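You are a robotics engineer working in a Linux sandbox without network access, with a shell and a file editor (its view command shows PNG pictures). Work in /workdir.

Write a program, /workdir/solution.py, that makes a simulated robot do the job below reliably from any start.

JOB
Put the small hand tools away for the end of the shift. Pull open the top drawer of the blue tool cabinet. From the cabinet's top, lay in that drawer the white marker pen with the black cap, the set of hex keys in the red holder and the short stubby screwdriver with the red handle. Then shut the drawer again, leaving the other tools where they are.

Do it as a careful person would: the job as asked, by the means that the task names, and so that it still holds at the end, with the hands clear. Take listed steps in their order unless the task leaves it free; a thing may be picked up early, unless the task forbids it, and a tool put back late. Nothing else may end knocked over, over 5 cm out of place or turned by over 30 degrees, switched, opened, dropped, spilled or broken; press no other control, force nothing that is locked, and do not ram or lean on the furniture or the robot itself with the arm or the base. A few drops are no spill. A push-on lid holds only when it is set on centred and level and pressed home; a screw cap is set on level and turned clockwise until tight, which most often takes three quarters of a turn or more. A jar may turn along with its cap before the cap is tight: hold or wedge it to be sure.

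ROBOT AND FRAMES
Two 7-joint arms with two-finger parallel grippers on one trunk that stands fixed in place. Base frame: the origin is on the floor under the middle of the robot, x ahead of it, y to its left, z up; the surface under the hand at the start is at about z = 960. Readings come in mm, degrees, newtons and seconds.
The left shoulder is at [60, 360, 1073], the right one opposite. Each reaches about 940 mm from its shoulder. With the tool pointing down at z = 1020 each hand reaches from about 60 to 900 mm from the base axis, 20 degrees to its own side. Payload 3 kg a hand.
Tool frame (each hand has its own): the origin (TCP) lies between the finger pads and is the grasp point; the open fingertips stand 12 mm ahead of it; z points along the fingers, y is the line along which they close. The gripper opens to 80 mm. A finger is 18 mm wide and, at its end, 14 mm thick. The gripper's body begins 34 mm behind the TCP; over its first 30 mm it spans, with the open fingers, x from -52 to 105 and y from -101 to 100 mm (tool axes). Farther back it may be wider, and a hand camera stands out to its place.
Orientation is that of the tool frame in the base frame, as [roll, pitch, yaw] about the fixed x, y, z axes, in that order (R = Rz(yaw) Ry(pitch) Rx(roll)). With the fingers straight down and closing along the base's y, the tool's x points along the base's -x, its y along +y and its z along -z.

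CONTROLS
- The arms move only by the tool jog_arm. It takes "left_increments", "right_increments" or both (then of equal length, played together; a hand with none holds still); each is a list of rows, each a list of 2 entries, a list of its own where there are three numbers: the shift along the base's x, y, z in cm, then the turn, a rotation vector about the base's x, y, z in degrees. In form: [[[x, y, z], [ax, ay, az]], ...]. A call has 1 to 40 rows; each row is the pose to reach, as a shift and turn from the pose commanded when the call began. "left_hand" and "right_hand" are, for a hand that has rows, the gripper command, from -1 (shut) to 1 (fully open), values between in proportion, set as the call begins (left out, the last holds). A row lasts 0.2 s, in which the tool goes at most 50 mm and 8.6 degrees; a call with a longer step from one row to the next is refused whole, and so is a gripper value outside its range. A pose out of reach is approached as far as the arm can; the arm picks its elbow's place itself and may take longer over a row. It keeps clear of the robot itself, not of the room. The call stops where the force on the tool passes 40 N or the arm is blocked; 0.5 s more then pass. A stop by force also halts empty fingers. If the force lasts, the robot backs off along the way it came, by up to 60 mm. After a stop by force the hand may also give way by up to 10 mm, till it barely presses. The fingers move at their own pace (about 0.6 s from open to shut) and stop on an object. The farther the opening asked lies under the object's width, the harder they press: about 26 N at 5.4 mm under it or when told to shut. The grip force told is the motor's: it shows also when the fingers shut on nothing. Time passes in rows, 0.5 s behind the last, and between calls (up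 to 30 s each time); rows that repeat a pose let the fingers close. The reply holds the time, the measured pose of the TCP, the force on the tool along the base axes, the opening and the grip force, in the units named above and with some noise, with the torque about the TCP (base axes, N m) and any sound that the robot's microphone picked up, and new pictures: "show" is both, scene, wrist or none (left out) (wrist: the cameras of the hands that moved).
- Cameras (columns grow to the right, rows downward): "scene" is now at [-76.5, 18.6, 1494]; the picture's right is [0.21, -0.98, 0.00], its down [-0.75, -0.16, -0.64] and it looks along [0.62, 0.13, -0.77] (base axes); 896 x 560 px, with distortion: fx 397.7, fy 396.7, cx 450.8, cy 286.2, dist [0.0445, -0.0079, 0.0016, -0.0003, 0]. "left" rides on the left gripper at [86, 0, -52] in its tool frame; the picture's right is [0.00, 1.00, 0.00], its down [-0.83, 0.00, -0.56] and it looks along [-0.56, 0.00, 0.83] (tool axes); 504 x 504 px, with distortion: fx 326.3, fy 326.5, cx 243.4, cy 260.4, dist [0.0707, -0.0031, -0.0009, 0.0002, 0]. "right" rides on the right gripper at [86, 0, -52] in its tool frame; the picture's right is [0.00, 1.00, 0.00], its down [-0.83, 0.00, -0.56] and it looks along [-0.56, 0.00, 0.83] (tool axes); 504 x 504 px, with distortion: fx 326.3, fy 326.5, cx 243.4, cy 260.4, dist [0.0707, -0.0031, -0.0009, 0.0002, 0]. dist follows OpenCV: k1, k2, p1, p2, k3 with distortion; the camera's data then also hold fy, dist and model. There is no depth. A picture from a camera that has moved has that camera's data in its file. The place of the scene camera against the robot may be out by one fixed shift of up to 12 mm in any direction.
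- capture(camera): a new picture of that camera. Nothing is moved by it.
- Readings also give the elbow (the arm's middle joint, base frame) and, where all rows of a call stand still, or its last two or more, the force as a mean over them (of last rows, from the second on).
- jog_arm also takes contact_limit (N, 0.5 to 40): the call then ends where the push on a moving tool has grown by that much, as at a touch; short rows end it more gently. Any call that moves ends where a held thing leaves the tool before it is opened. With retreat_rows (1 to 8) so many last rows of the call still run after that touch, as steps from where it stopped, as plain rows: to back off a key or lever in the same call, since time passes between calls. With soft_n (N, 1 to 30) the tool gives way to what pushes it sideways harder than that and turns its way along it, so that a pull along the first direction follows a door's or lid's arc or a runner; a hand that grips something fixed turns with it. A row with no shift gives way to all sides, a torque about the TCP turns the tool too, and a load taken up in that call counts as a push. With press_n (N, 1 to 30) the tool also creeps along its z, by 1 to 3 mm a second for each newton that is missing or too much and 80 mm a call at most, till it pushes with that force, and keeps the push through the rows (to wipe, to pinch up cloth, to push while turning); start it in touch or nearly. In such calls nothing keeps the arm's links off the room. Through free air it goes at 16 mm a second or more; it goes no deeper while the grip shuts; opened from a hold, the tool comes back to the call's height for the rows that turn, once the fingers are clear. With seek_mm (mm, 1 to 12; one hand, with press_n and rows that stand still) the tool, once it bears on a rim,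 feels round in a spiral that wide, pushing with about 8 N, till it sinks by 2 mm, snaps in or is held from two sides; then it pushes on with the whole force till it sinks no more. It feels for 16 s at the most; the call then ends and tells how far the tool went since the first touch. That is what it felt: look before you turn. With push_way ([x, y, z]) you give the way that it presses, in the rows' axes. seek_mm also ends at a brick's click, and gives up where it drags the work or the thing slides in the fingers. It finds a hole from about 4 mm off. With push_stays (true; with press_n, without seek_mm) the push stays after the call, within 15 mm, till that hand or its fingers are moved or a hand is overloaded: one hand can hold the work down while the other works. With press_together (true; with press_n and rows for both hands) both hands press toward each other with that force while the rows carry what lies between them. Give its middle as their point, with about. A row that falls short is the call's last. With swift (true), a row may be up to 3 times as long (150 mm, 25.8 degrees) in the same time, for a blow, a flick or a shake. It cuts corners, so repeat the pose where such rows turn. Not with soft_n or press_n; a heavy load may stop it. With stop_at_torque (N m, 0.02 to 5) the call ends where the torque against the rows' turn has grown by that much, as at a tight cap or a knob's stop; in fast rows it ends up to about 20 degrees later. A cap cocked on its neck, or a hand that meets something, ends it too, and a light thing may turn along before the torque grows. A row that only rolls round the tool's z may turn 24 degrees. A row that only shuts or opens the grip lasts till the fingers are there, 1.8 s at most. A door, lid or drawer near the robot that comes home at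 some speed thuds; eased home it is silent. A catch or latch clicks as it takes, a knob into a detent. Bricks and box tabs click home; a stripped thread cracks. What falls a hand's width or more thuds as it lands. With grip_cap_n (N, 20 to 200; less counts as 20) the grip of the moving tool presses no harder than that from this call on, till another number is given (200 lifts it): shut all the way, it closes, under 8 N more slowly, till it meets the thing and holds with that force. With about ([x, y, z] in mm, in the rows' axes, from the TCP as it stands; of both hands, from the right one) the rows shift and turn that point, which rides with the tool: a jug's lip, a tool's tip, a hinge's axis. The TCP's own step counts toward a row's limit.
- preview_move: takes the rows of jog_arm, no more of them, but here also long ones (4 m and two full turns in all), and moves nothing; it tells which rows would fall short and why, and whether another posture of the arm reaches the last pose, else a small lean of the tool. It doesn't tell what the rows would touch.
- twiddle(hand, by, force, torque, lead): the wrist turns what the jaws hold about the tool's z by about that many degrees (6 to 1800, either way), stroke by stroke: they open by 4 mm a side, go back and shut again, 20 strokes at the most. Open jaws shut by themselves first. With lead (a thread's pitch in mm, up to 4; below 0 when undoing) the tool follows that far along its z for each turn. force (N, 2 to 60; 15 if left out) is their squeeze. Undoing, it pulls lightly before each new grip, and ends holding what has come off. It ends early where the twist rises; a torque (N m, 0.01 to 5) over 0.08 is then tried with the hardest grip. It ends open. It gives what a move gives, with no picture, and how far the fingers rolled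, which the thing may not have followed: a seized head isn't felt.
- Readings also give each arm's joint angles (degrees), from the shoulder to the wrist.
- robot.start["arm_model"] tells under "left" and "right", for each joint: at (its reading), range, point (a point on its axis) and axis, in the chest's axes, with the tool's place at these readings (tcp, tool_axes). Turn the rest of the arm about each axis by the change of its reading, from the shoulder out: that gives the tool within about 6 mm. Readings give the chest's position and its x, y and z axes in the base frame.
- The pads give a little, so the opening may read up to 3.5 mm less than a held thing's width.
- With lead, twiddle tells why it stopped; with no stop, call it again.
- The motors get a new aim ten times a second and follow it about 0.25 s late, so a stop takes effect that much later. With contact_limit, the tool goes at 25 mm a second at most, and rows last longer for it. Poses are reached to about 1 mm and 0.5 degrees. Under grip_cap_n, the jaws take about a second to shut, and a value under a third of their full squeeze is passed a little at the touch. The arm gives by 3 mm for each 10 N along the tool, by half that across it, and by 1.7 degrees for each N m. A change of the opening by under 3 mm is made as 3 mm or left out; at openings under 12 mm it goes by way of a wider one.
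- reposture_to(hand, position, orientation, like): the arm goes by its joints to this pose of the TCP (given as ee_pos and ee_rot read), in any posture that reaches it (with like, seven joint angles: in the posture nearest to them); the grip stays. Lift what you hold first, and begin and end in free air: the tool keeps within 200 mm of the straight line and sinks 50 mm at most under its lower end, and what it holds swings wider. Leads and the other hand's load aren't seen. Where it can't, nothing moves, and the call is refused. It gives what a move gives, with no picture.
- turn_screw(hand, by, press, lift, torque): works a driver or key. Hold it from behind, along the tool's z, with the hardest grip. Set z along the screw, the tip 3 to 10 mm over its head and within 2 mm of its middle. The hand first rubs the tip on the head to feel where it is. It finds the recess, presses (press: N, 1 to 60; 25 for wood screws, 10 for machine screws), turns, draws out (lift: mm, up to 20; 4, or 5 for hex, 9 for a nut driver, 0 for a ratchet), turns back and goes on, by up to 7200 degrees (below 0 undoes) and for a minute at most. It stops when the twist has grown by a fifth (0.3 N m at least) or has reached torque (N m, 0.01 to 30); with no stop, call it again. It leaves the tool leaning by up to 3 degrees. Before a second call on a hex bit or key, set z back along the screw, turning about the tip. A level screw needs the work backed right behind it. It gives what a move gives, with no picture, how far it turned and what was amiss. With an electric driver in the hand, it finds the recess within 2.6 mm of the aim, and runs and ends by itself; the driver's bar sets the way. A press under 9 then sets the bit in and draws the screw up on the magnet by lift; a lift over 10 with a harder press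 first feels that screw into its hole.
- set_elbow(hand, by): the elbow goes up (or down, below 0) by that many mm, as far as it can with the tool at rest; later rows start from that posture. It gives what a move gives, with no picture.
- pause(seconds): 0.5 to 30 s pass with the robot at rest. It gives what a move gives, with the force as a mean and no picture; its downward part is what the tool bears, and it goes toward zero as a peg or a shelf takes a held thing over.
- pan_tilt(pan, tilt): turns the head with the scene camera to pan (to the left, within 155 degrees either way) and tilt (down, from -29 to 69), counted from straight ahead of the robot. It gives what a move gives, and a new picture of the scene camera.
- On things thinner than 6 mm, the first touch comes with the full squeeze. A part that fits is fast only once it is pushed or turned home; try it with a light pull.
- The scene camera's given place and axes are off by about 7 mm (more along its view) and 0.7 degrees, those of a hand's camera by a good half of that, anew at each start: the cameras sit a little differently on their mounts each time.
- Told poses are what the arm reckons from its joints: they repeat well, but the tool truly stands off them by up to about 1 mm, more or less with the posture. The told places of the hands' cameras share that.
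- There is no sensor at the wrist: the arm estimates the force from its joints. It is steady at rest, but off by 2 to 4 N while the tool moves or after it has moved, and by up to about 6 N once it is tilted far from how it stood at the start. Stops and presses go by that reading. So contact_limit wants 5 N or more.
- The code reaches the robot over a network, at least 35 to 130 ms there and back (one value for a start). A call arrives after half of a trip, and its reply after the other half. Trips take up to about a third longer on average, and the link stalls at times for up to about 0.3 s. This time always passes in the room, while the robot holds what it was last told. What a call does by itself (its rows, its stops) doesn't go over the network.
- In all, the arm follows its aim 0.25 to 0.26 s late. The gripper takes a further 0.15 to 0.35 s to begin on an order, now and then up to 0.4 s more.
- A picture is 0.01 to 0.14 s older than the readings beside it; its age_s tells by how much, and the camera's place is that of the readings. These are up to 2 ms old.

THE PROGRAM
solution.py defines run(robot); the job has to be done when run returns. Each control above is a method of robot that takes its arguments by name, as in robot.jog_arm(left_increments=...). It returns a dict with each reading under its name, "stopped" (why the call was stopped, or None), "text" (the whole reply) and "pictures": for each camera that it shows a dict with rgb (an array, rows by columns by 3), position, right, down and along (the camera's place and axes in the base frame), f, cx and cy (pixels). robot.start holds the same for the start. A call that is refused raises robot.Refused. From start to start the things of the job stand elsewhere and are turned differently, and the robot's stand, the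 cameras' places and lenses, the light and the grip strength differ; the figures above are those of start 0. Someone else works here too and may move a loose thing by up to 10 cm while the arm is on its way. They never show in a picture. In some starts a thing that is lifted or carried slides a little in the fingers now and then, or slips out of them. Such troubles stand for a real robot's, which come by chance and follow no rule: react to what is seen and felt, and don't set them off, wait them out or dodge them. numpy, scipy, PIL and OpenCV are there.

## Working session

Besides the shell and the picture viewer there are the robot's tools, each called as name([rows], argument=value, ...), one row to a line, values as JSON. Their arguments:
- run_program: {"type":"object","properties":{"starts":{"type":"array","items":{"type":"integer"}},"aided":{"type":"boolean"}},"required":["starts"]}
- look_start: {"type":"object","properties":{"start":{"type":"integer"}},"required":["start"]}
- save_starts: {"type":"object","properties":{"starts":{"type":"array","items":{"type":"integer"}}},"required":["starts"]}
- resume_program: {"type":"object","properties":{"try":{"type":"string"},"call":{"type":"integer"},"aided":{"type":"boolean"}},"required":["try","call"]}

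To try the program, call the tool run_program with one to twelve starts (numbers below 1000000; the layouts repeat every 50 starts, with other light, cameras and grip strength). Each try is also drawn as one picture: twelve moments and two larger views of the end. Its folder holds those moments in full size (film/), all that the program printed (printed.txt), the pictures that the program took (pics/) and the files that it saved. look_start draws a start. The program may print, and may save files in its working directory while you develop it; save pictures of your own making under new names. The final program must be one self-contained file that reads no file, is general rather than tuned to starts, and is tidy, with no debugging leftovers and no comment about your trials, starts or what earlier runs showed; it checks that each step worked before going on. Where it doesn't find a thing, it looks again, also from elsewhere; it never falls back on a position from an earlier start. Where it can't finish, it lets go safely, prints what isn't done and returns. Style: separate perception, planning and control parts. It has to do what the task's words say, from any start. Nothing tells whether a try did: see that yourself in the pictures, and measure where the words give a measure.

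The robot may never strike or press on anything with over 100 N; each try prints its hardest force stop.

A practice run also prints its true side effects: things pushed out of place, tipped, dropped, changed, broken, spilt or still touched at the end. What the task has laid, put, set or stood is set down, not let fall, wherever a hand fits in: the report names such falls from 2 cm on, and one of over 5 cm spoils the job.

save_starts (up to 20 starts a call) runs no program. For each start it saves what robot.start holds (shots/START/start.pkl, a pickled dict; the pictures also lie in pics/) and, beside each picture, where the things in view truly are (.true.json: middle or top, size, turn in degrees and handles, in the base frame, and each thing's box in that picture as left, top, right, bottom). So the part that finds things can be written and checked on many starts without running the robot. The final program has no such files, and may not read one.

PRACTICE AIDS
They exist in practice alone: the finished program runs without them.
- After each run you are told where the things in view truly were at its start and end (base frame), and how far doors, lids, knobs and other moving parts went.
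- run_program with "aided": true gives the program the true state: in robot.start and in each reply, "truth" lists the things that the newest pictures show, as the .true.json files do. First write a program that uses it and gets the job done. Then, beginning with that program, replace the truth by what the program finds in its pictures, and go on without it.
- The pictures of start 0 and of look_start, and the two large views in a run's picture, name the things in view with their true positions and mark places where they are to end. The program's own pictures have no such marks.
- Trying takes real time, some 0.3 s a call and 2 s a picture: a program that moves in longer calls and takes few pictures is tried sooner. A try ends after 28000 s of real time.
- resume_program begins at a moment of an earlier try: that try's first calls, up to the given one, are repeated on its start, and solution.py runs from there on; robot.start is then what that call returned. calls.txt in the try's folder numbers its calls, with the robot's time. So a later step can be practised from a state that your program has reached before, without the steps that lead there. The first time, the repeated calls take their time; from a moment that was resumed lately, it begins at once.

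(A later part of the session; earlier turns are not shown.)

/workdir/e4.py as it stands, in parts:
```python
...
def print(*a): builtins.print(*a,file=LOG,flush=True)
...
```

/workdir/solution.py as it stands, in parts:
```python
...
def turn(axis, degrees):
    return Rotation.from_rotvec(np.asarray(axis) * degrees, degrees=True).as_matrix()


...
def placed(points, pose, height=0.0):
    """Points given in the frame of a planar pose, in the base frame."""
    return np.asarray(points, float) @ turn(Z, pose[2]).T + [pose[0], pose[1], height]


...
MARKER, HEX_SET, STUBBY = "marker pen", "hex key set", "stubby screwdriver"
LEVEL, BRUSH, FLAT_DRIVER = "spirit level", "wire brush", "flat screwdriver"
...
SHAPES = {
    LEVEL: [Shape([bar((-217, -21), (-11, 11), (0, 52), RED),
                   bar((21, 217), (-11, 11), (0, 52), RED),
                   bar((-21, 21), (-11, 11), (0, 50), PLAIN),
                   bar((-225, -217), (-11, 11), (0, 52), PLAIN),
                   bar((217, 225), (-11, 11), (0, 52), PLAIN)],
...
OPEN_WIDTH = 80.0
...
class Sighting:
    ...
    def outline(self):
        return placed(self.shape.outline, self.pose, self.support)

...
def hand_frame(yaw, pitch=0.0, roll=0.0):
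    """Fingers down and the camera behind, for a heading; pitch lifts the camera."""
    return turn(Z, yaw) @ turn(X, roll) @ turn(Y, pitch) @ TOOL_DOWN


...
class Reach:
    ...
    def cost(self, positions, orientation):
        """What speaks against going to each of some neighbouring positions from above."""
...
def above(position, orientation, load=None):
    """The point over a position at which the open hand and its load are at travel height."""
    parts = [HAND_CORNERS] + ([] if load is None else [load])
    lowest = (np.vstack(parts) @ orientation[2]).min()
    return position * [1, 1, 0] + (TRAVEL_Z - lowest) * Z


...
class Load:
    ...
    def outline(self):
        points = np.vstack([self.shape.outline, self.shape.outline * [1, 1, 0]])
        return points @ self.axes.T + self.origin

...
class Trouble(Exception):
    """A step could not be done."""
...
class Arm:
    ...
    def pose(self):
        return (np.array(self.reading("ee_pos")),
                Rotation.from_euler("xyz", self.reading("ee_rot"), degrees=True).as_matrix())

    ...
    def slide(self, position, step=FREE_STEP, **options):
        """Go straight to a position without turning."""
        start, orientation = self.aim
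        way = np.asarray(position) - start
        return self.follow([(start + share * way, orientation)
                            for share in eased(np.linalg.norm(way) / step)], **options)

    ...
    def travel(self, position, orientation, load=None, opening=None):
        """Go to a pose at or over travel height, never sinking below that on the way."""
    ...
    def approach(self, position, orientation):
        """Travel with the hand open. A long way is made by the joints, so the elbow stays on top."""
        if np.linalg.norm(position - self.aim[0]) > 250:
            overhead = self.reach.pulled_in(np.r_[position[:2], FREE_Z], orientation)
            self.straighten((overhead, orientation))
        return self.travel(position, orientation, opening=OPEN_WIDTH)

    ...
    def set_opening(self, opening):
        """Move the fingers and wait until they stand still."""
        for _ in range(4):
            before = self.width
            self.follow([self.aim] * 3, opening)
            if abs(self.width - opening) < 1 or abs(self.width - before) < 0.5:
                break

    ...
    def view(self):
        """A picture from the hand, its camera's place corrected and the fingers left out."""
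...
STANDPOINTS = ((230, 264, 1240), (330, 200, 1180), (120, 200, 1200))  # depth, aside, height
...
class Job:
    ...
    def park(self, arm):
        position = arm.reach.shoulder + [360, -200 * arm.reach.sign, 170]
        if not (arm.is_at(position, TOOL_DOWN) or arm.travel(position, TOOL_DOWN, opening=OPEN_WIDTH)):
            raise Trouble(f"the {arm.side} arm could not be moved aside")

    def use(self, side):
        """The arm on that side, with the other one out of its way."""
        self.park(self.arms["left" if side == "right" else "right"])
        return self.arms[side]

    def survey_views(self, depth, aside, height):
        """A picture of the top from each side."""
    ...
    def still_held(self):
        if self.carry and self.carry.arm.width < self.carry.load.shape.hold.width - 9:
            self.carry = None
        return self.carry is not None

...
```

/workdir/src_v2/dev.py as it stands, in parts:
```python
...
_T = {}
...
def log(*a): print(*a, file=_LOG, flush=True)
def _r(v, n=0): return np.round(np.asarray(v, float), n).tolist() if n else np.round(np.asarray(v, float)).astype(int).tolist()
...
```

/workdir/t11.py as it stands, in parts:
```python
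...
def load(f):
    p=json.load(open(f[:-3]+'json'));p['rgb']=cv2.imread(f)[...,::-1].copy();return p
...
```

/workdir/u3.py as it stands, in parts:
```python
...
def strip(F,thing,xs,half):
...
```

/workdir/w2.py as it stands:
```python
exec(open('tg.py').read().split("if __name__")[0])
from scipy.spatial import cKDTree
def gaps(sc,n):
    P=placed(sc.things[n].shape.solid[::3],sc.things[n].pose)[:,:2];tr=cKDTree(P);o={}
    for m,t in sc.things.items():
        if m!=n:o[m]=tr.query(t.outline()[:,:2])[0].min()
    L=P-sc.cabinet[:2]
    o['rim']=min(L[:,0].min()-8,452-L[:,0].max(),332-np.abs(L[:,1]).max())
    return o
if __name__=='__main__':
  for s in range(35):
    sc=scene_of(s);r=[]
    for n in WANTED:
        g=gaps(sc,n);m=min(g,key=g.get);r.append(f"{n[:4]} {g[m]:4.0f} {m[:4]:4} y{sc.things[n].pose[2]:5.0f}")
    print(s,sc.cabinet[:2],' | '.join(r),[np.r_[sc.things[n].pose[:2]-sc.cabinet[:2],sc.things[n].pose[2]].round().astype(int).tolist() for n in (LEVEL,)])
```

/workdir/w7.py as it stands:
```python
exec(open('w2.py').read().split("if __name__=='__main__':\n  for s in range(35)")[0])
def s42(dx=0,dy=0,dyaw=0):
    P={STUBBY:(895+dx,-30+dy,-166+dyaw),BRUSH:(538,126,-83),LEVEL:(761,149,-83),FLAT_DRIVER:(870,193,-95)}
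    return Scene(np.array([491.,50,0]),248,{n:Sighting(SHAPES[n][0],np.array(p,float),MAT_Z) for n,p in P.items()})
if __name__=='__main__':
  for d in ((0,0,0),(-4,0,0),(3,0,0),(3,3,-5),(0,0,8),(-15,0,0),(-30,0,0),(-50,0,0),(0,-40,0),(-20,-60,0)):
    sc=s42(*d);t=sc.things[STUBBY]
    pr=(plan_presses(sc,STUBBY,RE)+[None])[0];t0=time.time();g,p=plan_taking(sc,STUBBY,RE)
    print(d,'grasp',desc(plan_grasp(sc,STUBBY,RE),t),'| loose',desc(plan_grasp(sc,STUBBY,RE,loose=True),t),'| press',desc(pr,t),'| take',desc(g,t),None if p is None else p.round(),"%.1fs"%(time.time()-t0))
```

```bash
cd /workdir && cat src/p3.py src/dev.py; sed -n 38,92p src/p2.py
```

```text
# ======================================================================================
# Control
# ======================================================================================

ROWS_PER_CALL = 22
FREE_STEP = 40.0  # per row
CARRY_STEP = 24.0
TOUCH_STEP = 5.0
GENTLE_STEP = 2.0
CREEP_STEP = 1.2
FREE_Z = MAT_Z + 200  # here the hand may swing about while the arm changes its posture
MOST_SWING = 70.0  # of the elbow, before the arm runs short of room


class Trouble(Exception):
    """A step could not be done."""


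FAULTS = (Trouble, ArithmeticError, LookupError, ValueError, cv2.error)  # also of an unusable picture


class Body:
    """The robot and its latest readings."""

    def __init__(self, robot):
        self.robot = robot
        self.readings = dict(robot.start)

    def call(self, control, **arguments):
        try:
            reply = getattr(self.robot, control)(**arguments)
        except self.robot.Refused as refusal:
            raise Trouble(f"the robot refused {control} ({refusal})") from refusal
        self.readings.update(reply)
        return reply

    def head_view(self, pan, tilt):
        return View(self.call("pan_tilt", pan=pan, tilt=tilt)["pictures"]["scene"])


class Arm:
    """One arm with its gripper and camera. Poses are absolute, in the base frame."""

    def __init__(self, body, side):
        self.body, self.side = body, side
        start = body.readings
        shoulder = np.array(start["arm_model"][side]["point"][0]) @ start["chest axes"]
        self.reach = Reach(side, shoulder + start["chest position"])
        self.aim = self.pose
        self.camera_offset = np.zeros(3)
        self.shades = []  # of the first pictures with the hand open

    def reading(self, name):
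        return self.body.readings[f"{self.side}_{name}"]

    @property
    def pose(self):
        return (np.array(self.reading("ee_pos")),
                Rotation.from_euler("xyz", self.reading("ee_rot"), degrees=True).as_matrix())

    @property
    def width(self):
        return self.reading("grip_width")

    def is_at(self, position, orientation, give=3.5):
        actual, turned = self.pose
        return np.linalg.norm(actual - position) < give and angle_between(turned, orientation) < 3

    def follow(self, poses, opening=None, give=3.5, **options):
        """Go through poses, one to a row. True if the hand got to the last one, but for its give."""
        poses = poses + poses[-1:]
        if opening is not None:
            options[f"{self.side}_hand"] = float(np.clip(2 * opening / OPEN_WIDTH - 1, -1, 1))
        for first in range(0, len(poses), ROWS_PER_CALL):
            part = poses[first:first + ROWS_PER_CALL]
            options[f"{self.side}_increments"] = [
                [((position - self.aim[0]) / 10).tolist(),
                 Rotation.from_matrix(orientation @ self.aim[1].T).as_rotvec(degrees=True).tolist()]
                for position, orientation in part]
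            stopped = self.body.call("jog_arm", **options)["stopped"]
            if stopped or not self.is_at(*part[-1], give):
                self.aim = self.pose
                return False
            self.aim = part[-1]
        return True

    def slide(self, position, step=FREE_STEP, **options):
        """Go straight to a position without turning."""
        start, orientation = self.aim
        way = np.asarray(position) - start
        return self.follow([(start + share * way, orientation)
                            for share in eased(np.linalg.norm(way) / step)], **options)

    def rise(self, load=None):
        """Go straight up to travel height."""
        top = above(*self.aim, load)
        return top[2] < self.aim[0][2] + 1 or self.slide(top, FREE_STEP if load is None else CARRY_STEP)

    def travel(self, position, orientation, load=None, opening=None):
        """Go to a pose at or over travel height, never sinking below that on the way."""
        for _ in range(2):
            self.rise(load)
            self.aim = self.pose  # in free air the hand stands where it was told to
            if self.aim[0][2] < above(*self.aim, load)[2] - 8:
                return False
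            if self.swing > MOST_SWING:
                self.straighten()
            poses = self.reach.path(self.aim, (position, orientation),
                                    FREE_STEP if load is None else CARRY_STEP)
            if self.follow([(np.maximum(point, above(point, turned, load)), turned)
                            for point, turned in poses], opening):
                if position[2] >= FREE_Z and self.swing > MOST_SWING / 2:
                    self.straighten()
                return True
            if self.swing <= MOST_SWING:
                break
        return False

    def approach(self, position, orientation):
        """Travel with the hand open. A long way is made by the joints, so the elbow stays on top."""
        if np.linalg.norm(position - self.aim[0]) > 250:
            overhead = self.reach.pulled_in(np.r_[position[:2], FREE_Z], orientation)
            self.straighten((overhead, orientation))
        return self.travel(position, orientation, opening=OPEN_WIDTH)

    @property
    def swing(self):
        """How far the elbow has swung aside."""
        return abs(self.reading("joint angles")[2])

    def straighten(self, goal=None):
        """Go up into free air and bring the elbow on top, there or at a goal, if that can be done."""
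        if self.aim[0][2] < FREE_Z:
            self.slide(np.r_[self.aim[0][:2], FREE_Z], CARRY_STEP)
        if self.aim[0][2] > FREE_Z - 70:
            with contextlib.suppress(Trouble):
                self.reposture(*(goal or self.aim))

    def set_opening(self, opening):
        """Move the fingers and wait until they stand still."""
        for _ in range(4):
            before = self.width
            self.follow([self.aim] * 3, opening)
            if abs(self.width - opening) < 1 or abs(self.width - before) < 0.5:
                break

    def reposture(self, position, orientation, joints=None):
        """Go to a pose by the joints, with the elbow on top or nearest to given joint angles."""
        joints = joints or self.reach.posture(position, orientation)
        angles = Rotation.from_matrix(orientation).as_euler("xyz", degrees=True)
        self.body.call("reposture_to", hand=self.side, position=position.tolist(),
                       orientation=angles.tolist(), like=[float(joint) for joint in joints])
        arrived = self.is_at(position, orientation)
        self.aim = (position, orientation) if arrived else self.pose
        return arrived

    def view(self):
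        """A picture from the hand, its camera's place corrected and the fingers left out."""
        picture = self.body.call("capture", camera=self.side)["pictures"][self.side]
        position, orientation = self.pose
        if len(self.shades) < 5 and self.width > OPEN_WIDTH - 1:
            view = View(picture)
            self.shades.append(np.log(view.grey + 8))
            offset = camera_offset(view, np.mean(self.shades, axis=0), position, orientation)
            if offset is not None:
                self.camera_offset = offset
        view = View(picture, orientation @ self.camera_offset)
        view.cover_fingers(position, orientation, self.width)
        return view




# ---- development harness
import time as _time, pickle as _pickle, traceback as _tb
_LOG = open('log.txt', 'w')
_T = {}
_N = [0]
def log(*a): print(*a, file=_LOG, flush=True)
def _r(v, n=0): return np.round(np.asarray(v, float), n).tolist() if n else np.round(np.asarray(v, float)).astype(int).tolist()
_call = Body.call
def call(self, control, **a):
    try: r = _call(self, control, **a)
    except Exception as e:
        log('REFUSED', control, e); raise
    _N[0] += 1
    for t in r.get('truth', None) or []: _T[t['name']] = t
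    R = self.readings
    side = a.get('hand') or ('left' if 'left_increments' in a else 'right')
    if control in ('jog_arm', 'reposture_to'):
        extra = [l for l in r['text'].split('\n') if l and 'joints allow' not in l and not l.startswith(('left_', 'right_', 'clock', 'chest', 'head', 'truth'))]
        log(f"  #{_N[0]} t{R['clock']} {side[0]} n{len(a.get(side + '_increments', []))} {_r(R[side + '_ee_pos'], 1)} {_r(R[side + '_ee_rot'])} F{_r(R[side + '_force'])} w{R[side + '_grip_width']} q{_r(R[side + '_joint angles'])}",
            'cl%s' % a['contact_limit'] if 'contact_limit' in a else '', 'STOP ' + str(r['stopped']) if r['stopped'] else '', ' / '.join(extra)[:200] if not r['stopped'] else '')
    else: log(f"  #{_N[0]} {control}", a.get('camera', ''))
    return r
Body.call = call
_view = Arm.view
def view(self):
    v = _view(self); v.meta = dict(picture=self.body.readings['pictures'][self.side], n=_N[0], side=self.side, pose=self.pose, width=self.width, position=v.position.copy())
    return v
Arm.view = view
_REC = []
def _seeing(kind):
    f0 = getattr(Scene, kind)
    def g(self, arg):
        views, support = (arg, MAT_Z) if kind == 'survey' else ([arg.view], arg.support)
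        before = {n: (SHAPES[n].index(t.shape), t.pose.copy(), t.support, t.match) for n, t in self.things.items()}
        t0 = _time.time(); f0(self, arg); o = []
        for n in SHAPES:
            f = self.things.get(n)
            if f is None: o.append(n[:4] + ':-'); continue
            if f.support != support or f.seen < 0.05: continue
            if n in _T:
                e = f.pose - [*_T[n]['centre'][:2], _T[n]['yaw']]; e[2] = wrapped(e[2]); o.append(f"{n[:4]} e{_r(e)} m{f.match:.2f}" + (f" s{f.seen:.1f}" if f.seen < 0.95 else "") + (f" u{f.sureness:.1f}" if f.shape.tip and f.sureness < 2.1 else ""))
            else: o.append(f"{n[:4]} {_r(f.pose)} m{f.match:.2f}" + (f" s{f.seen:.1f}" if f.seen < 0.95 else "") + (f" u{f.sureness:.1f}" if f.shape.tip and f.sureness < 2.1 else ""))
        log('SEE%d' % len(_REC), kind, 'top' if support == MAT_Z else 'drawer %.0f' % self.opening, ' | '.join(o), '%.1fs' % (_time.time() - t0), 'cab', _r(self.cabinet, 1))
        _REC.append(dict(kind=kind, views=[v.meta for v in views], cabinet=self.cabinet, opening=self.opening, support=support, before=before, truth=dict(_T)))
        _pickle.dump(_REC, open('rec.pkl', 'wb'))
    setattr(Scene, kind, g)
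_seeing('survey'); _seeing('update')
_lb = Job.lies_under_hand
def lies_under_hand(self, arm, t):
    got = []
    def view(): got.append(Arm.view(arm)); return got[0]
    arm.view = view; ok = _lb(self, arm, t); del arm.view
    v = got[0]; name = [n for n in SHAPES if t.shape in SHAPES[n]][0]
    f = self.scene.drawer_finder(v) if t.in_drawer else self.scene.top_finder(v)
    b = f.refine(t.shape, t.pose, (1.2, 0.6))
    e = _r(t.pose[:2] - _T[name]['centre'][:2]) if name in _T else None
    log('BOT%d' % len(_REC), name[:4], ok, f"m{b.match:.2f} s{b.seen:.2f} d{_r(b.pose - t.pose)} e{e}")
    _REC.append(dict(kind='bottom', name=name, views=[v.meta], cabinet=self.scene.cabinet, opening=self.scene.opening, support=t.support, before={n: (SHAPES[n].index(t.shape), t.pose.copy(), t.support, t.match) for n, t in self.scene.things.items()}, truth=dict(_T)))
    _pickle.dump(_REC, open('rec.pkl', 'wb'))
    return ok
Job.lies_under_hand = lies_under_hand
def _traced(cls, name, fmt=None):
    f = getattr(cls, name)
    def g(self, *a, **k):
        if fmt is None: log(name.upper(), *[x for x in a if isinstance(x, str)])
        r = f(self, *a, **k)
        if fmt: log(name.upper(), fmt(self, a, r))
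        return r
    setattr(cls, name, g)
def _desc(self, a, r):
    g, push = r
    if g is None: return 'NONE'
    t = self.scene.things[a[0]]
    p, ro, y = Rotation.from_matrix(turn(Z, -t.pose[2]) @ g.orientation @ TOOL_DOWN.T).as_euler('yxz', degrees=True)
    return f"{g.side} c{g.cost:.1f} p{p:.0f} r{ro:.0f} k{(y + 90) % 180 - 90:.0f} gap{(g.opening - t.shape.hold.width) / 2:.0f} at{_r(g.position, 1)} push{None if push is None else _r(push)}"
_traced(Job, 'plan', _desc)
_traced(Job, 'lower', lambda s, a, r: '%.1f' % r)
_traced(Arm, 'straighten', lambda s, a, r: ('goal ' if a else '') + str(_r(s.reading('joint angles'))))
for _n in ('open_drawer', 'shut_drawer', 'put_away', 'lay_down', 'seek', 'put_back'): _traced(Job, _n)
def _cab(self, a, r):
    t = _T.get('top tool cabinet drawer')
    return f"{_r(self.scene.cabinet, 1)} true {t and [t['centre'][0] - 130, t['centre'][1]]} cams {[_r(x.camera_offset, 1) for x in self.arms.values()]}"
_traced(Job, 'locate_cabinet', _cab)
_run = run
def run(robot):
    for t in robot.start.get('truth', None) or []: _T[t['name']] = t
    try: _run(robot)
    except Exception:
        log(_tb.format_exc()); raise
_pa = Job.put_away
def _put_away(self, name):
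    try: _pa(self, name)
    except Exception as e:
        log('FAULT', _tb.format_exc() if not isinstance(e, Trouble) else e); raise
Job.put_away = _put_away
    def __init__(self, side, shoulder):
        self.side = side
        self.shoulder = np.asarray(shoulder, float)
        self.sign = 1 if side == "right" else -1

    def stretch(self, position, orientation):
        fingers = orientation[:, 2]
        offset = position - WRIST_BEHIND * fingers - self.shoulder
        along = offset @ fingers
        across = np.linalg.norm(offset - np.multiply.outer(along, fingers), axis=-1)
        return np.hypot(along, across - WRIST_ASIDE)

    def heading(self, position, orientation):
        """The hand's heading, wound the way the last joint has to take, and its twist."""
        wrist = position - WRIST_BEHIND * orientation[:, 2] - self.shoulder
        plane = np.degrees(np.arctan2(wrist[1], wrist[0]))
        middle = np.mean(TWIST_RANGE)
        twist = wrapped(self.sign * (lean_and_heading(orientation)[1] - plane) - middle) + middle
        return plane + self.sign * twist, twist

    def posture(self, position, orientation):
        """Rough joint angles for a pose with the elbow on top."""
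        heading, twist = self.heading(position, orientation)
        return [self.sign * heading - twist, 0, 0, 110, 0, 75, -twist]

    def cost(self, positions, orientation):
        """What speaks against going to each of some neighbouring positions from above."""
        _, twist = self.heading(positions[0], orientation)
        if not TWIST_RANGE[0] < twist < TWIST_RANGE[1]:
            return np.full(len(positions), np.inf)
        longest = self.stretch(above(positions, orientation), orientation)
        shortest = self.stretch(positions, orientation)
        cost = (0.06 * np.maximum(longest - LONGEST_REACH + 25, 0) + 0.002 * longest
                + 0.01 * np.maximum(SHORTEST_REACH + 80 - shortest, 0) + 0.003 * abs(twist)
                + 0.04 * max(abs(twist - np.mean(TWIST_RANGE)) - 130, 0))
        return np.where((longest > LONGEST_REACH) | (shortest < SHORTEST_REACH), np.inf, cost)

    def pulled_in(self, position, orientation):
        """The position, moved level towards the shoulder until it is within easy reach."""
        position = np.array(position, float)
        inward = (self.shoulder - position) * [1, 1, 0]
        for share in np.linspace(0, 0.5, 101):
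            if self.stretch(position + share * inward, orientation) < LONGEST_REACH - 10:
                break
        return position + share * inward

    def path(self, start, end, step):
        """Poses from one pose to another on a straight line, eased at both ends."""
        leans = [lean_and_heading(orientation)[0] for _, orientation in (start, end)]
        headings = [self.heading(*pose)[0] for pose in (start, end)]
        swing = abs(headings[1] - headings[0]) + np.linalg.norm(leans[1] - leans[0])
        return [(start[0] + share * (end[0] - start[0]),
                 turn(leans[0] + share * (leans[1] - leans[0]), 1)
                 @ hand_frame(headings[0] + share * (headings[1] - headings[0])))
                for share in eased(max(np.linalg.norm(end[0] - start[0]) / step, swing / 7.5))]
```

run_program(starts=[25727,26878,27929,28030,29181,30232,31384])

```text
start 25727: the program ran to its end; ended at 342 s after 120 calls; force stops 0; side effects: none; picture: runs/044_start25727/film.png
truly, at the start (base frame, mm): top tool cabinet drawer middle [571.0, 50.0, 872.0], slid to 0.0 (shut 0.0, open 375.0); marker pen middle [689.0, -212.0, 969.0], turned 173.0 degrees; hex key set middle [787.0, -135.0, 974.0], turned 7.0 degrees; stubby screwdriver middle [823.0, 45.0, 976.0], turned 79.0 degrees; spirit level middle [621.0, 149.0, 986.0], turned -83.0 degrees; wire brush middle [488.0, 126.0, 980.0], turned -83.0 degrees; hex key middle [509.0, 348.0, 962.0], turned 7.0 degrees; flat screwdriver middle [731.0, 193.0, 975.0], turned -95.0 degrees
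truly, at the end (base frame, mm): top tool cabinet drawer middle [571.0, 50.0, 872.0], slid to -0.0 (shut 0.0, open 375.0); marker pen middle [575.0, 52.0, 861.0], turned 180.0 degrees; hex key set middle [593.0, -50.0, 866.0], turned 180.0 degrees; stubby screwdriver middle [598.0, 144.0, 869.0], turned -1.0 degrees; hex key middle [509.0, 348.0, 962.0], turned 7.0 degrees
truly, parts that move: top tool cabinet drawer slides from 0 (shut) to 375 (open) mm: 0 at the start, 0 to 249 on the way, -0 at the end; second tool cabinet drawer slides from 0 (shut) to 375 (open) mm: 0 at the start, 0 to 0 on the way, 0 at the end; third tool cabinet drawer slides from 0 (shut) to 375 (open) mm: 0 at the start, 0 to 0 on the way, 0 at the end; fourth tool cabinet drawer slides from 0 (shut) to 375 (open) mm: 0 at the start, 0 to 0 on the way, 0 at the end
The three tools are in the shut drawer.

start 26878: the program ran to its end; ended at 239 s after 103 calls; force stops 0; side effects: none; picture: runs/044_start26878/film.png
truly, at the start (base frame, mm): top tool cabinet drawer middle [521.0, 50.0, 872.0], slid to 0.0 (shut 0.0, open 375.0); marker pen middle [473.0, -167.0, 969.0], turned 120.0 degrees; hex key set middle [816.0, -74.0, 974.0], turned -86.0 degrees; stubby screwdriver middle [740.0, 4.0, 976.0], turned 109.0 degrees; spirit level middle [575.0, 149.0, 986.0], turned -83.0 degrees; flat screwdriver middle [684.0, 193.0, 975.0], turned -95.0 degrees; wire brush middle [438.0, 126.0, 980.0], turned -82.0 degrees; hex key middle [459.0, 348.0, 962.0], turned 7.0 degrees; second tool cabinet drawer middle [521.0, 50.0, 779.0], slid to 0.0 (shut 0.0, open 375.0)
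truly, at the end (base frame, mm): top tool cabinet drawer middle [521.0, 50.0, 872.0], slid to -0.0 (shut 0.0, open 375.0); marker pen middle [502.0, 53.0, 861.0], turned -180.0 degrees; hex key set middle [504.0, -31.0, 866.0], turned -180.0 degrees; stubby screwdriver middle [513.0, 143.0, 869.0], turned 0.0 degrees; hex key middle [459.0, 348.0, 962.0], turned 7.0 degrees
truly, parts that move: top tool cabinet drawer slides from 0 (shut) to 375 (open) mm: 0 at the start, 0 to 200.5 on the way, -0 at the end; second tool cabinet drawer slides from 0 (shut) to 375 (open) mm: 0 at the start, 0 to 0 on the way, 0 at the end; third tool cabinet drawer slides from 0 (shut) to 375 (open) mm: 0 at the start, 0 to 0 on the way, 0 at the end; fourth tool cabinet drawer slides from 0 (shut) to 375 (open) mm: 0 at the start, 0 to 0 on the way, 0 at the end
The three tools are in the shut drawer.

start 27929: the program ran to its end; ended at 312 s after 113 calls; force stops 0; side effects: none; picture: runs/044_start27929/film.png
truly, at the start (base frame, mm): top tool cabinet drawer middle [571.0, 50.0, 872.0], slid to 0.0 (shut 0.0, open 375.0); marker pen middle [610.0, 23.0, 969.0], turned 64.0 degrees; hex key set middle [817.0, -205.0, 974.0], turned 74.0 degrees; stubby screwdriver middle [844.0, -14.0, 976.0], turned -117.0 degrees; hex key middle [509.0, 348.0, 962.0], turned 7.0 degrees; wire brush middle [488.0, 126.0, 980.0], turned -83.0 degrees; spirit level middle [711.0, 149.0, 986.0], turned -83.0 degrees; flat screwdriver middle [820.0, 193.0, 975.0], turned -95.0 degrees
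truly, at the end (base frame, mm): top tool cabinet drawer middle [571.0, 50.0, 872.0], slid to -0.0 (shut 0.0, open 375.0); marker pen middle [578.0, -5.0, 861.0], turned -180.0 degrees; hex key set middle [606.0, 83.0, 866.0], turned 0.0 degrees; stubby screwdriver middle [547.0, -92.0, 869.0], turned 30.0 degrees; hex key middle [509.0, 348.0, 962.0], turned 7.0 degrees
truly, parts that move: top tool cabinet drawer slides from 0 (shut) to 375 (open) mm: 0 at the start, 0 to 248.4 on the way, -0 at the end; second tool cabinet drawer slides from 0 (shut) to 375 (open) mm: 0 at the start, 0 to 0 on the way, 0 at the end; third tool cabinet drawer slides from 0 (shut) to 375 (open) mm: 0 at the start, 0 to 0 on the way, 0 at the end; fourth tool cabinet drawer slides from 0 (shut) to 375 (open) mm: 0 at the start, 0 to 0 on the way, 0 at the end
The three tools are in the shut drawer.

start 28030: the program ran to its end; ended at 333 s after 136 calls; force stops 0; side effects: none; picture: runs/044_start28030/film.png
truly, at the start (base frame, mm): top tool cabinet drawer middle [571.0, 0.0, 872.0], slid to 0.0 (shut 0.0, open 375.0); marker pen middle [574.0, -200.0, 969.0], turned 11.0 degrees; hex key set middle [777.0, -139.0, 974.0], turned -95.0 degrees; stubby screwdriver middle [841.0, -112.0, 976.0], turned -92.0 degrees; wire brush middle [488.0, 76.0, 980.0], turned -82.0 degrees; hex key middle [509.0, 298.0, 962.0], turned 7.0 degrees; spirit level middle [688.0, 66.0, 986.0], turned -83.0 degrees; flat screwdriver middle [797.0, 110.0, 975.0], turned -95.0 degrees; second tool cabinet drawer middle [571.0, 0.0, 779.0], slid to 0.0 (shut 0.0, open 375.0)
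truly, at the end (base frame, mm): top tool cabinet drawer middle [571.0, 0.0, 872.0], slid to -0.0 (shut 0.0, open 375.0); marker pen middle [578.0, 0.0, 861.0], turned 0.0 degrees; hex key set middle [564.0, 107.0, 866.0], turned 180.0 degrees; stubby screwdriver middle [587.0, -106.0, 869.0], turned -7.0 degrees; hex key middle [509.0, 298.0, 962.0], turned 7.0 degrees
truly, parts that move: top tool cabinet drawer slides from 0 (shut) to 375 (open) mm: 0 at the start, 0 to 247.1 on the way, -0 at the end; second tool cabinet drawer slides from 0 (shut) to 375 (open) mm: 0 at the start, 0 to 0 on the way, 0 at the end; third tool cabinet drawer slides from 0 (shut) to 375 (open) mm: 0 at the start, 0 to 0 on the way, 0 at the end; fourth tool cabinet drawer slides from 0 (shut) to 375 (open) mm: 0 at the start, 0 to 0 on the way, 0 at the end
The three tools are in the shut drawer.

start 29181: the program ran to its end; ended at 265 s after 119 calls; force stops 0; side effects: none; picture: runs/044_start29181/film.png
truly, at the start (base frame, mm): top tool cabinet drawer middle [571.0, 0.0, 872.0], slid to 0.0 (shut 0.0, open 375.0); marker pen middle [469.0, -173.0, 969.0], turned -99.0 degrees; hex key set middle [707.0, -168.0, 974.0], turned 3.0 degrees; stubby screwdriver middle [839.0, -277.0, 976.0], turned 85.0 degrees; wire brush middle [488.0, 76.0, 980.0], turned -83.0 degrees; spirit level middle [613.0, 99.0, 986.0], turned -83.0 degrees; hex key middle [509.0, 298.0, 962.0], turned 7.0 degrees; flat screwdriver middle [722.0, 143.0, 975.0], turned -95.0 degrees
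truly, at the end (base frame, mm): top tool cabinet drawer middle [571.0, 0.0, 872.0], slid to -0.0 (shut 0.0, open 375.0); marker pen middle [569.0, -1.0, 861.0], turned 180.0 degrees; hex key set middle [554.0, 100.0, 866.0], turned 0.0 degrees; stubby screwdriver middle [543.0, -83.0, 869.0], turned 179.0 degrees; hex key middle [509.0, 298.0, 962.0], turned 7.0 degrees
truly, parts that move: top tool cabinet drawer slides from 0 (shut) to 375 (open) mm: 0 at the start, 0 to 248.4 on the way, -0 at the end; second tool cabinet drawer slides from 0 (shut) to 375 (open) mm: 0 at the start, 0 to 0 on the way, 0 at the end; third tool cabinet drawer slides from 0 (shut) to 375 (open) mm: 0 at the start, 0 to 0 on the way, 0 at the end; fourth tool cabinet drawer slides from 0 (shut) to 375 (open) mm: 0 at the start, 0 to 0 on the way, 0 at the end
The three tools are in the shut drawer.

start 30232: the program ran to its end; ended at 395 s after 148 calls; force stops 0; side effects: none; picture: runs/044_start30232/film.png
truly, at the start (base frame, mm): top tool cabinet drawer middle [571.0, 50.0, 872.0], slid to 0.0 (shut 0.0, open 375.0); marker pen middle [509.0, -99.0, 969.0], turned 139.0 degrees; hex key set middle [825.0, -255.0, 974.0], turned -170.0 degrees; stubby screwdriver middle [844.0, 141.0, 976.0], turned -114.0 degrees; hex key middle [509.0, 348.0, 962.0], turned 7.0 degrees; spirit level middle [633.0, 149.0, 986.0], turned -83.0 degrees; flat screwdriver middle [742.0, 193.0, 975.0], turned -95.0 degrees; wire brush middle [488.0, 126.0, 980.0], turned -83.0 degrees
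truly, at the end (base frame, mm): top tool cabinet drawer middle [571.0, 50.0, 872.0], slid to -0.0 (shut 0.0, open 375.0); marker pen middle [571.0, 55.0, 861.0], turned 180.0 degrees; hex key set middle [588.0, -48.0, 866.0], turned -1.0 degrees; stubby screwdriver middle [581.0, 153.0, 868.0], turned 8.0 degrees; hex key middle [509.0, 348.0, 962.0], turned 7.0 degrees
truly, parts that move: top tool cabinet drawer slides from 0 (shut) to 375 (open) mm: 0 at the start, 0 to 247.6 on the way, -0 at the end; second tool cabinet drawer slides from 0 (shut) to 375 (open) mm: 0 at the start, 0 to 0 on the way, 0 at the end; third tool cabinet drawer slides from 0 (shut) to 375 (open) mm: 0 at the start, 0 to 0 on the way, 0 at the end; fourth tool cabinet drawer slides from 0 (shut) to 375 (open) mm: 0 at the start, 0 to 0 on the way, 0 at the end
The three tools are in the shut drawer.

start 31384: the program ran to its end; ended at 301 s after 106 calls; force stops 0; side effects: none; picture: runs/044_start31384/film.png
truly, at the start (base frame, mm): top tool cabinet drawer middle [571.0, 150.0, 872.0], slid to 0.0 (shut 0.0, open 375.0); marker pen middle [590.0, -163.0, 969.0], turned 5.0 degrees; hex key set middle [759.0, -119.0, 974.0], turned 119.0 degrees; stubby screwdriver middle [852.0, -88.0, 976.0], turned -119.0 degrees; wire brush middle [488.0, 226.0, 980.0], turned -83.0 degrees; spirit level middle [688.0, 216.0, 986.0], turned -83.0 degrees; hex key middle [509.0, 448.0, 962.0], turned 7.0 degrees; flat screwdriver middle [797.0, 260.0, 975.0], turned -95.0 degrees; second tool cabinet drawer middle [571.0, 150.0, 779.0], slid to 0.0 (shut 0.0, open 375.0)
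truly, at the end (base frame, mm): top tool cabinet drawer middle [571.0, 150.0, 872.0], slid to -0.0 (shut 0.0, open 375.0); marker pen middle [578.0, 152.0, 860.0], turned 0.0 degrees; hex key set middle [554.0, 50.0, 866.0], turned 0.0 degrees; stubby screwdriver middle [596.0, 263.0, 868.0], turned -179.0 degrees; hex key middle [509.0, 448.0, 962.0], turned 7.0 degrees
truly, parts that move: top tool cabinet drawer slides from 0 (shut) to 375 (open) mm: 0 at the start, 0 to 249.3 on the way, -0 at the end; second tool cabinet drawer slides from 0 (shut) to 375 (open) mm: 0 at the start, 0 to 0 on the way, 0 at the end; third tool cabinet drawer slides from 0 (shut) to 375 (open) mm: 0 at the start, 0 to 0 on the way, 0 at the end; fourth tool cabinet drawer slides from 0 (shut) to 375 (open) mm: 0 at the start, 0 to 0 on the way, 0 at the end
The three tools are in the shut drawer.
```

```bash
cd /workdir && cat build.sh ed.py pics.py; ls; ls runs/043_start17818 | head -20; sed -n 88,100p runs/043_start17818/calls.txt | cut -c1-200; python - <<'E'
import json,glob
f=sorted(glob.glob('shots/*/pics/*scene*.true.json'))[0]
print(f); d=json.load(open(f)); print(json.dumps(d)[:1500])
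E
```

```text
cd /workdir; cat src/p0.py src/p1.py src/p2.py src/p3.py src/p4.py > solution.py
[ "$1" = final ] || cat src/dev.py >> solution.py
python -m py_compile solution.py
class F:
    def __init__(s,n): s.path=f'/workdir/src/{n}.py'; s.p=open(s.path).read()
    def sub(s,a,b):
        assert s.p.count(a)==1,(s.p.count(a),a)
        s.p=s.p.replace(a,b); return s
    def between(s,a,b,new):
        i=s.p.index(a);j=s.p.index(b,i);s.p=s.p[:i]+new+s.p[j:]; return s
    def save(s): open(s.path,'w').write(s.p)
import sys,cv2,numpy as np
d=sys.argv[1];ims=[]
for n in sys.argv[2:]:
    im=cv2.imread(f'{d}/pics/{n}.png');im=(255*(im/255.)**(1/1.4)).astype(np.uint8)
    im=cv2.resize(im,(420,420));cv2.putText(im,n,(4,14),0,0.5,(0,255,255),1);ims.append(im)
while len(ims)%3: ims.append(ims[0]*0)
cv2.imwrite('v/a.png',np.vstack([np.hstack(ims[i:i+3]) for i in range(0,len(ims),3)]))
__pycache__
build.sh
camu.py
ds.py
e1.py
e2.py
e3.py
e4.py
ed.py
kin.py
last.py
lg.sh
lib_motion.py
mc.py
mc2.py
mc3.py
mont.py
o1.txt
o2.txt
pics
pics.py
rp.py
runs
seq.py
sh1.py
shots
slips.py
sm.py
sm.sh
solution.py
src
src_v1
src_v2
start0
t1.py
t10.py
t11.py
t12.py
t13.py
t2.py
t3.py
t4.py
t5.py
t6.py
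t7.py
t8.py
t9.py
tab.py
td.py
tg.py
tp.py
tv.py
u1.py
u10.py
u11.py
u2.py
u3.py
u4.py
u5.py
u6.py
u7.py
u8.py
u9.py
v
w1.py
w10.py
w2.py
w3.py
w4.py
w5.py
w6.py
w7.py
w8.py
w9.py
x1.py
x2.py
zoom.py
calls.txt
film
film.png
pics
printed.txt
solution.py
88 194.9 s jog_arm
89 196.3 s jog_arm
90 198.2 s jog_arm
91 200.0 s jog_arm
92 202.2 s jog_arm
93 207.2 s jog_arm
94 208.0 s jog_arm
95 208.0 s capture
96 210.0 s jog_arm
97 210.0 s capture
98 215.0 s jog_arm
99 217.6 s reposture_to
100 221.4 s jog_arm
shots/0/pics/000_scene.true.json
{"time_s": 0.0, "things": [{"name": "top tool cabinet drawer", "centre": [571.0, 0.0, 872.0], "handles": [[408.0, 0.0, 912.0]], "moves": "slides", "axis": [-1.0, 0.0, 0.0], "now": 0.0, "shut_open": [0.0, 375.0], "box": [360, 247, 696, 326]}, {"name": "marker pen", "centre": [495.0, -148.0, 969.0], "size": [135.0, 20.0, 18.0], "yaw": 73.0, "tilt": 0, "foot_top_z": [960.0, 978.0], "box": [566, 231, 643, 266]}, {"name": "hex key set", "centre": [769.0, -87.0, 974.0], "size": [105.0, 36.0, 28.0], "yaw": -72.0, "tilt": 0, "foot_top_z": [960.0, 988.0], "box": [547, 148, 600, 167]}, {"name": "stubby screwdriver", "centre": [635.0, -200.0, 976.0], "size": [95.0, 36.0, 33.0], "yaw": -95.0, "tilt": 0, "foot_top_z": [960.0, 993.0], "handles": [[637.0, -174.0, 976.0]], "box": [603, 189, 653, 210]}, {"name": "wire brush", "centre": [488.0, 76.0, 980.0], "size": [266.0, 30.0, 40.0], "yaw": -83.0, "tilt": 0, "foot_top_z": [960.0, 1000.0], "handles": [[478.0, 151.0, 993.0]], "box": [411, 216, 555, 245]}, {"name": "spirit level", "centre": [646.0, 99.0, 986.0], "size": [450.0, 22.0, 52.0], "yaw": -83.0, "tilt": 0, "foot_top_z": [960.0, 1012.0], "box": [378, 158, 595, 194]}, {"name": "hex key", "centre": [509.0, 298.0, 962.0], "size": [95.0, 36.0, 5.0], "yaw":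 7.0, "tilt": 0, "foot_top_z": [960.0, 965.0], "handles": [[501.0, 282.0, 962.0]], "box": [372, 199, 388, 232]}, {"name": "flat screwdriver", "centre": [755.0, 143.0, 975.0], "size": [214.0, 34.0, 31.0], "yaw": -95.0, "tilt": 0, "foot_top
```

```bash
cd /workdir && cat w9.py; cat slips.py; cp -r src src_v3
```

```text
exec(open('w7.py').read().split("if __name__=='__main__':\n  for d")[0])
def kind(g): return 'press' if g.is_press else 'loose' if g.hold.is_loose else 'shaft' if g.hold.width<10 else 'collar'
def chain(sc,n):
    o=[]
    for i in range(4):
        t=sc.things[n];t0=time.time();g,p=plan_taking(sc,n,RE)
        if g is None: o.append('NONE');break
        if p is None:
            if i or g.cost>4.5:o.append(desc(g,t))
            break
        o.append(f"{kind(g)} {desc(g,t)} {p[:2].round()} {time.time()-t0:.0f}s");t.pose=t.pose+p
    return ' -> '.join(o)
if __name__=='__main__':
  if sys.argv[1]=='42':
    for d in ((0,0,0),(1,-2,6),(2,-2,8),(-2,-8,6),(3,3,-5),(2,0,-4)):
        print(d,chain(s42(*d),STUBBY),flush=True)
  else:
    for s in range(int(sys.argv[1]),int(sys.argv[2])):
        try: sc=scene_of(s)
        except KeyError as e: print(s,'no truth',e);continue
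        o=[]
        for n in WANTED:
            c=chain(sc,n);sc.things.pop(n)
            if c:o.append(n[:4]+': '+c)
        if o:print(s,' | '.join(o),flush=True)
import sys,glob
for run in sys.argv[1:]:
  for d in sorted(glob.glob(f'runs/{run}_start*'),key=lambda d:int(d.split('start')[1])):
    seg=[];t=0;full=0;cut=[]
    for l in (l.split() for l in open(d+'/calls.txt')):
        if not l[0].isdigit(): continue
        now=float(l[1])
        if l[3]=='capture':
            s=seg
            lowered=any(3.1<s[i]<4.3 and 2.8<s[i+1]<3.7 and s[i+2]<3.3 for i in range(3,len(s)-5)) and len(s)>=12 and 0 not in s[:8]
            gripped=any(1.6<s[i]<2.4 and 1.1<s[i+1]<1.8 and 1.2<s[i+2]<2.4 for i in range(min(len(s)-3,6)))
            if lowered and int(l[0])>25: full+=1
            elif gripped and int(l[0])>25 and len(s)>=5: cut.append(f"#{l[0]}: "+' '.join('%.1f'%x for x in s))
            seg=[]
        else: seg.append(now-t if l[3]=='jog_arm' else 0)
        t=now
    if full!=3 or cut: print(d,'full lay-downs',full,'| other:',' || '.join(cut))
```

```bash
cd /workdir && sed -n 1,30p w7.py | cut -c1-220; ls runs/043_start17818/pics | head -60 | tr '\n' ' '; sed -n 70,97p runs/043_start17818/calls.txt | tr '\n' ';'; ls shots | wc -l
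```

```text
exec(open('w2.py').read().split("if __name__=='__main__':\n  for s in range(35)")[0])
def s42(dx=0,dy=0,dyaw=0):
    P={STUBBY:(895+dx,-30+dy,-166+dyaw),BRUSH:(538,126,-83),LEVEL:(761,149,-83),FLAT_DRIVER:(870,193,-95)}
    return Scene(np.array([491.,50,0]),248,{n:Sighting(SHAPES[n][0],np.array(p,float),MAT_Z) for n,p in P.items()})
if __name__=='__main__':
  for d in ((0,0,0),(-4,0,0),(3,0,0),(3,3,-5),(0,0,8),(-15,0,0),(-30,0,0),(-50,0,0),(0,-40,0),(-20,-60,0)):
    sc=s42(*d);t=sc.things[STUBBY]
    pr=(plan_presses(sc,STUBBY,RE)+[None])[0];t0=time.time();g,p=plan_taking(sc,STUBBY,RE)
    print(d,'grasp',desc(plan_grasp(sc,STUBBY,RE),t),'| loose',desc(plan_grasp(sc,STUBBY,RE,loose=True),t),'| press',desc(pr,t),'| take',desc(g,t),None if p is None else p.round(),"%.1fs"%(time.time()-t0))
000_left.json 000_left.png 000_right.json 000_right.png 000_scene.json 000_scene.png 001_scene.json 001_scene.png 003_left.json 003_left.png 006_right.json 006_right.png 027_right.json 027_right.png 031_right.json 031_right.png 036_right.json 036_right.png 055_right.json 055_right.png 059_right.json 059_right.png 064_right.json 064_right.png 082_right.json 082_right.png 088_left.json 088_left.png 093_left.json 093_left.png 101_left.json 101_left.png 107_right.json 107_right.png 112_right.json 112_right.png 121_right.json 121_right.png 123_right.json 123_right.png 128_left.json 128_left.png 130_right.json 130_right.png 135_left.json 135_left.png 137_left.json 137_left.png 140_left.json 140_left.png 145_right.json 145_right.png 147_right.json 147_right.png 152_left.json 152_left.png 154_right.json 154_right.png 159_right.json 159_right.png 70 162.1 s jog_arm;71 162.2 s capture;72 164.0 s jog_arm;73 165.3 s jog_arm;74 167.3 s jog_arm;75 168.7 s jog_arm;76 170.7 s jog_arm;77 172.4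 s jog_arm;78 172.5 s capture;79 177.9 s jog_arm;80 180.3 s jog_arm;81 183.7 s reposture_to;82 185.5 s jog_arm;83 185.5 s capture;84 187.3 s jog_arm;85 189.0 s jog_arm;86 193.0 s jog_arm;87 193.1 s capture;88 194.9 s jog_arm;89 196.3 s jog_arm;90 198.2 s jog_arm;91 200.0 s jog_arm;92 202.2 s jog_arm;93 207.2 s jog_arm;94 208.0 s jog_arm;95 208.0 s capture;96 210.0 s jog_arm;97 210.0 s capture;45
```

View /workdir/runs/043_start17818/film.png

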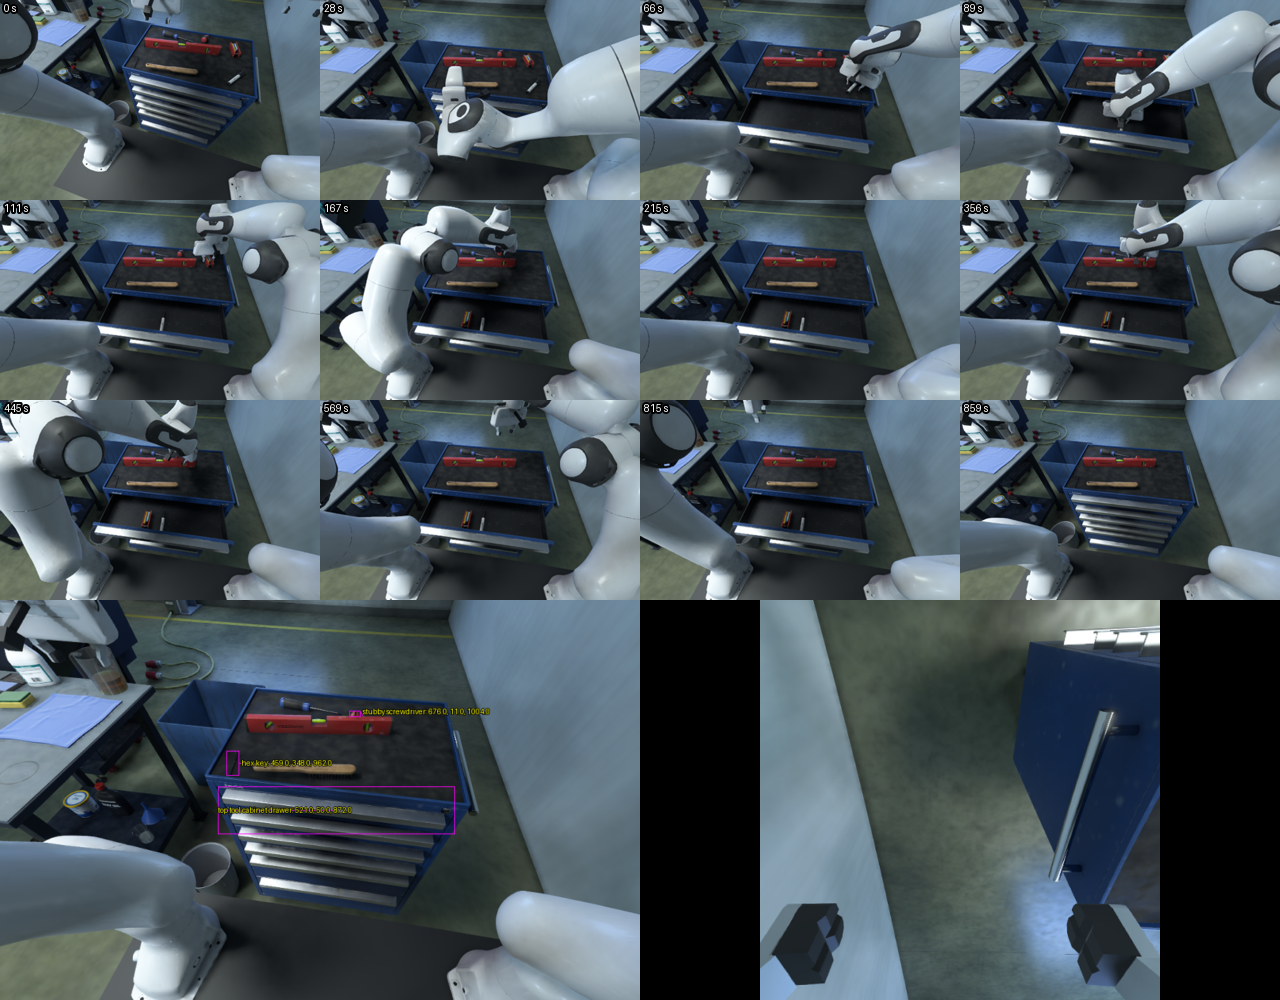

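```bash
cd /workdir && cat > src/drop.py <<'E'


# ---- practice harness: let a carried tool go over one of the tall things
COLLECT = True
DROPS = 4
_rng = np.random.default_rng()
_dropped = {}
_FLAT_Z = {MARKER: (969,), HEX_SET: (974, 977.5), STUBBY: (976,)}
_ld = Job.lay_down
def _lay_down(self):
    c = self.carry; name, arm, outline = c.name, c.arm, c.load.outline()
    if _dropped.get(name, 0) >= DROPS or c.source.in_drawer: return _ld(self)
    for _ in range(400):
        other = _rng.choice([LEVEL, BRUSH, FLAT_DRIVER], p=[0.55, 0.35, 0.1])
        if other not in self.scene.things: continue
        t = self.scene.things[other]
        p = placed([[_rng.uniform(-0.5, 0.5) * t.shape.length, _rng.uniform(-45, 45), 0]], t.pose)[0]
        loc = (p[:2] - self.scene.cabinet[:2]) @ turn(Z, self.scene.cabinet[2])[:2, :2]
        o = turn(Z, _rng.uniform(-70, 70)) @ arm.aim[1]
        p = above(p, o, outline)
        if 45 < loc[0] < 400 and abs(loc[1]) < 200 and arm.reach.cost(p[None], o)[0] < 2.4: break
    else: return _ld(self)
    _dropped[name] = _dropped.get(name, 0) + 1
    if not (arm.travel(p, o, outline) and self.still_held()): return False
    arm.set_opening(c.load.shape.hold.width + 25); self.carry = None
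    arm.set_opening(OPEN_WIDTH)
    arm.slide(arm.aim[0] + 60 * Z); _T.pop(name, None); arm.view()
    t = _T.get(name)
    flat = bool(t) and (min(abs(t['centre'][2] - z) for z in _FLAT_Z[name]) < 2.5 or t['centre'][2] < 900)
    log('DROP', name[:4], 'over', other, _r(p), 'FLAT' if flat else 'ODD', t and (t['centre'], t.get('yaw'), t.get('tilt'), t.get('foot_top_z')))
    if COLLECT and not flat:
        shots = []
        self.park(arm)
        for sp in STANDPOINTS[:2]:
            shots += [v.meta for v in self.survey_views(*sp)]
        t = _T.get(name)
        if t:
            arm = self.use(arm.side)
            for yaw in (t['yaw'], t['yaw'] + 180):
                o = hand_frame(yaw, 14); p = above(np.array(t['centre']), o)
                if arm.reach.cost(p[None], o)[0] < 5 and arm.approach(p, o): shots.append(arm.view().meta)
        _pickle.dump(dict(name=name, views=shots, cabinet=self.scene.cabinet, truth=dict(_T), things={n: (SHAPES[n].index(t.shape), t.pose.copy(), t.support, t.match) for n, t in self.scene.things.items()}), open('odd_%s.pkl' % name[:4].strip(), 'wb'))
        _skip.add(name)
        raise Trouble('skipped')
    return False
_skip = set()
Job.lay_down = _lay_down
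_pa2 = Job.put_away
def _put_away2(self, name):
    if name not in _skip: _pa2(self, name)
Job.put_away = _put_away2
if COLLECT: Job.shut_drawer = lambda self: None
E
sh build.sh && cat src/drop.py >> solution.py && python -m py_compile solution.py && echo ok
```

```text
ok
```

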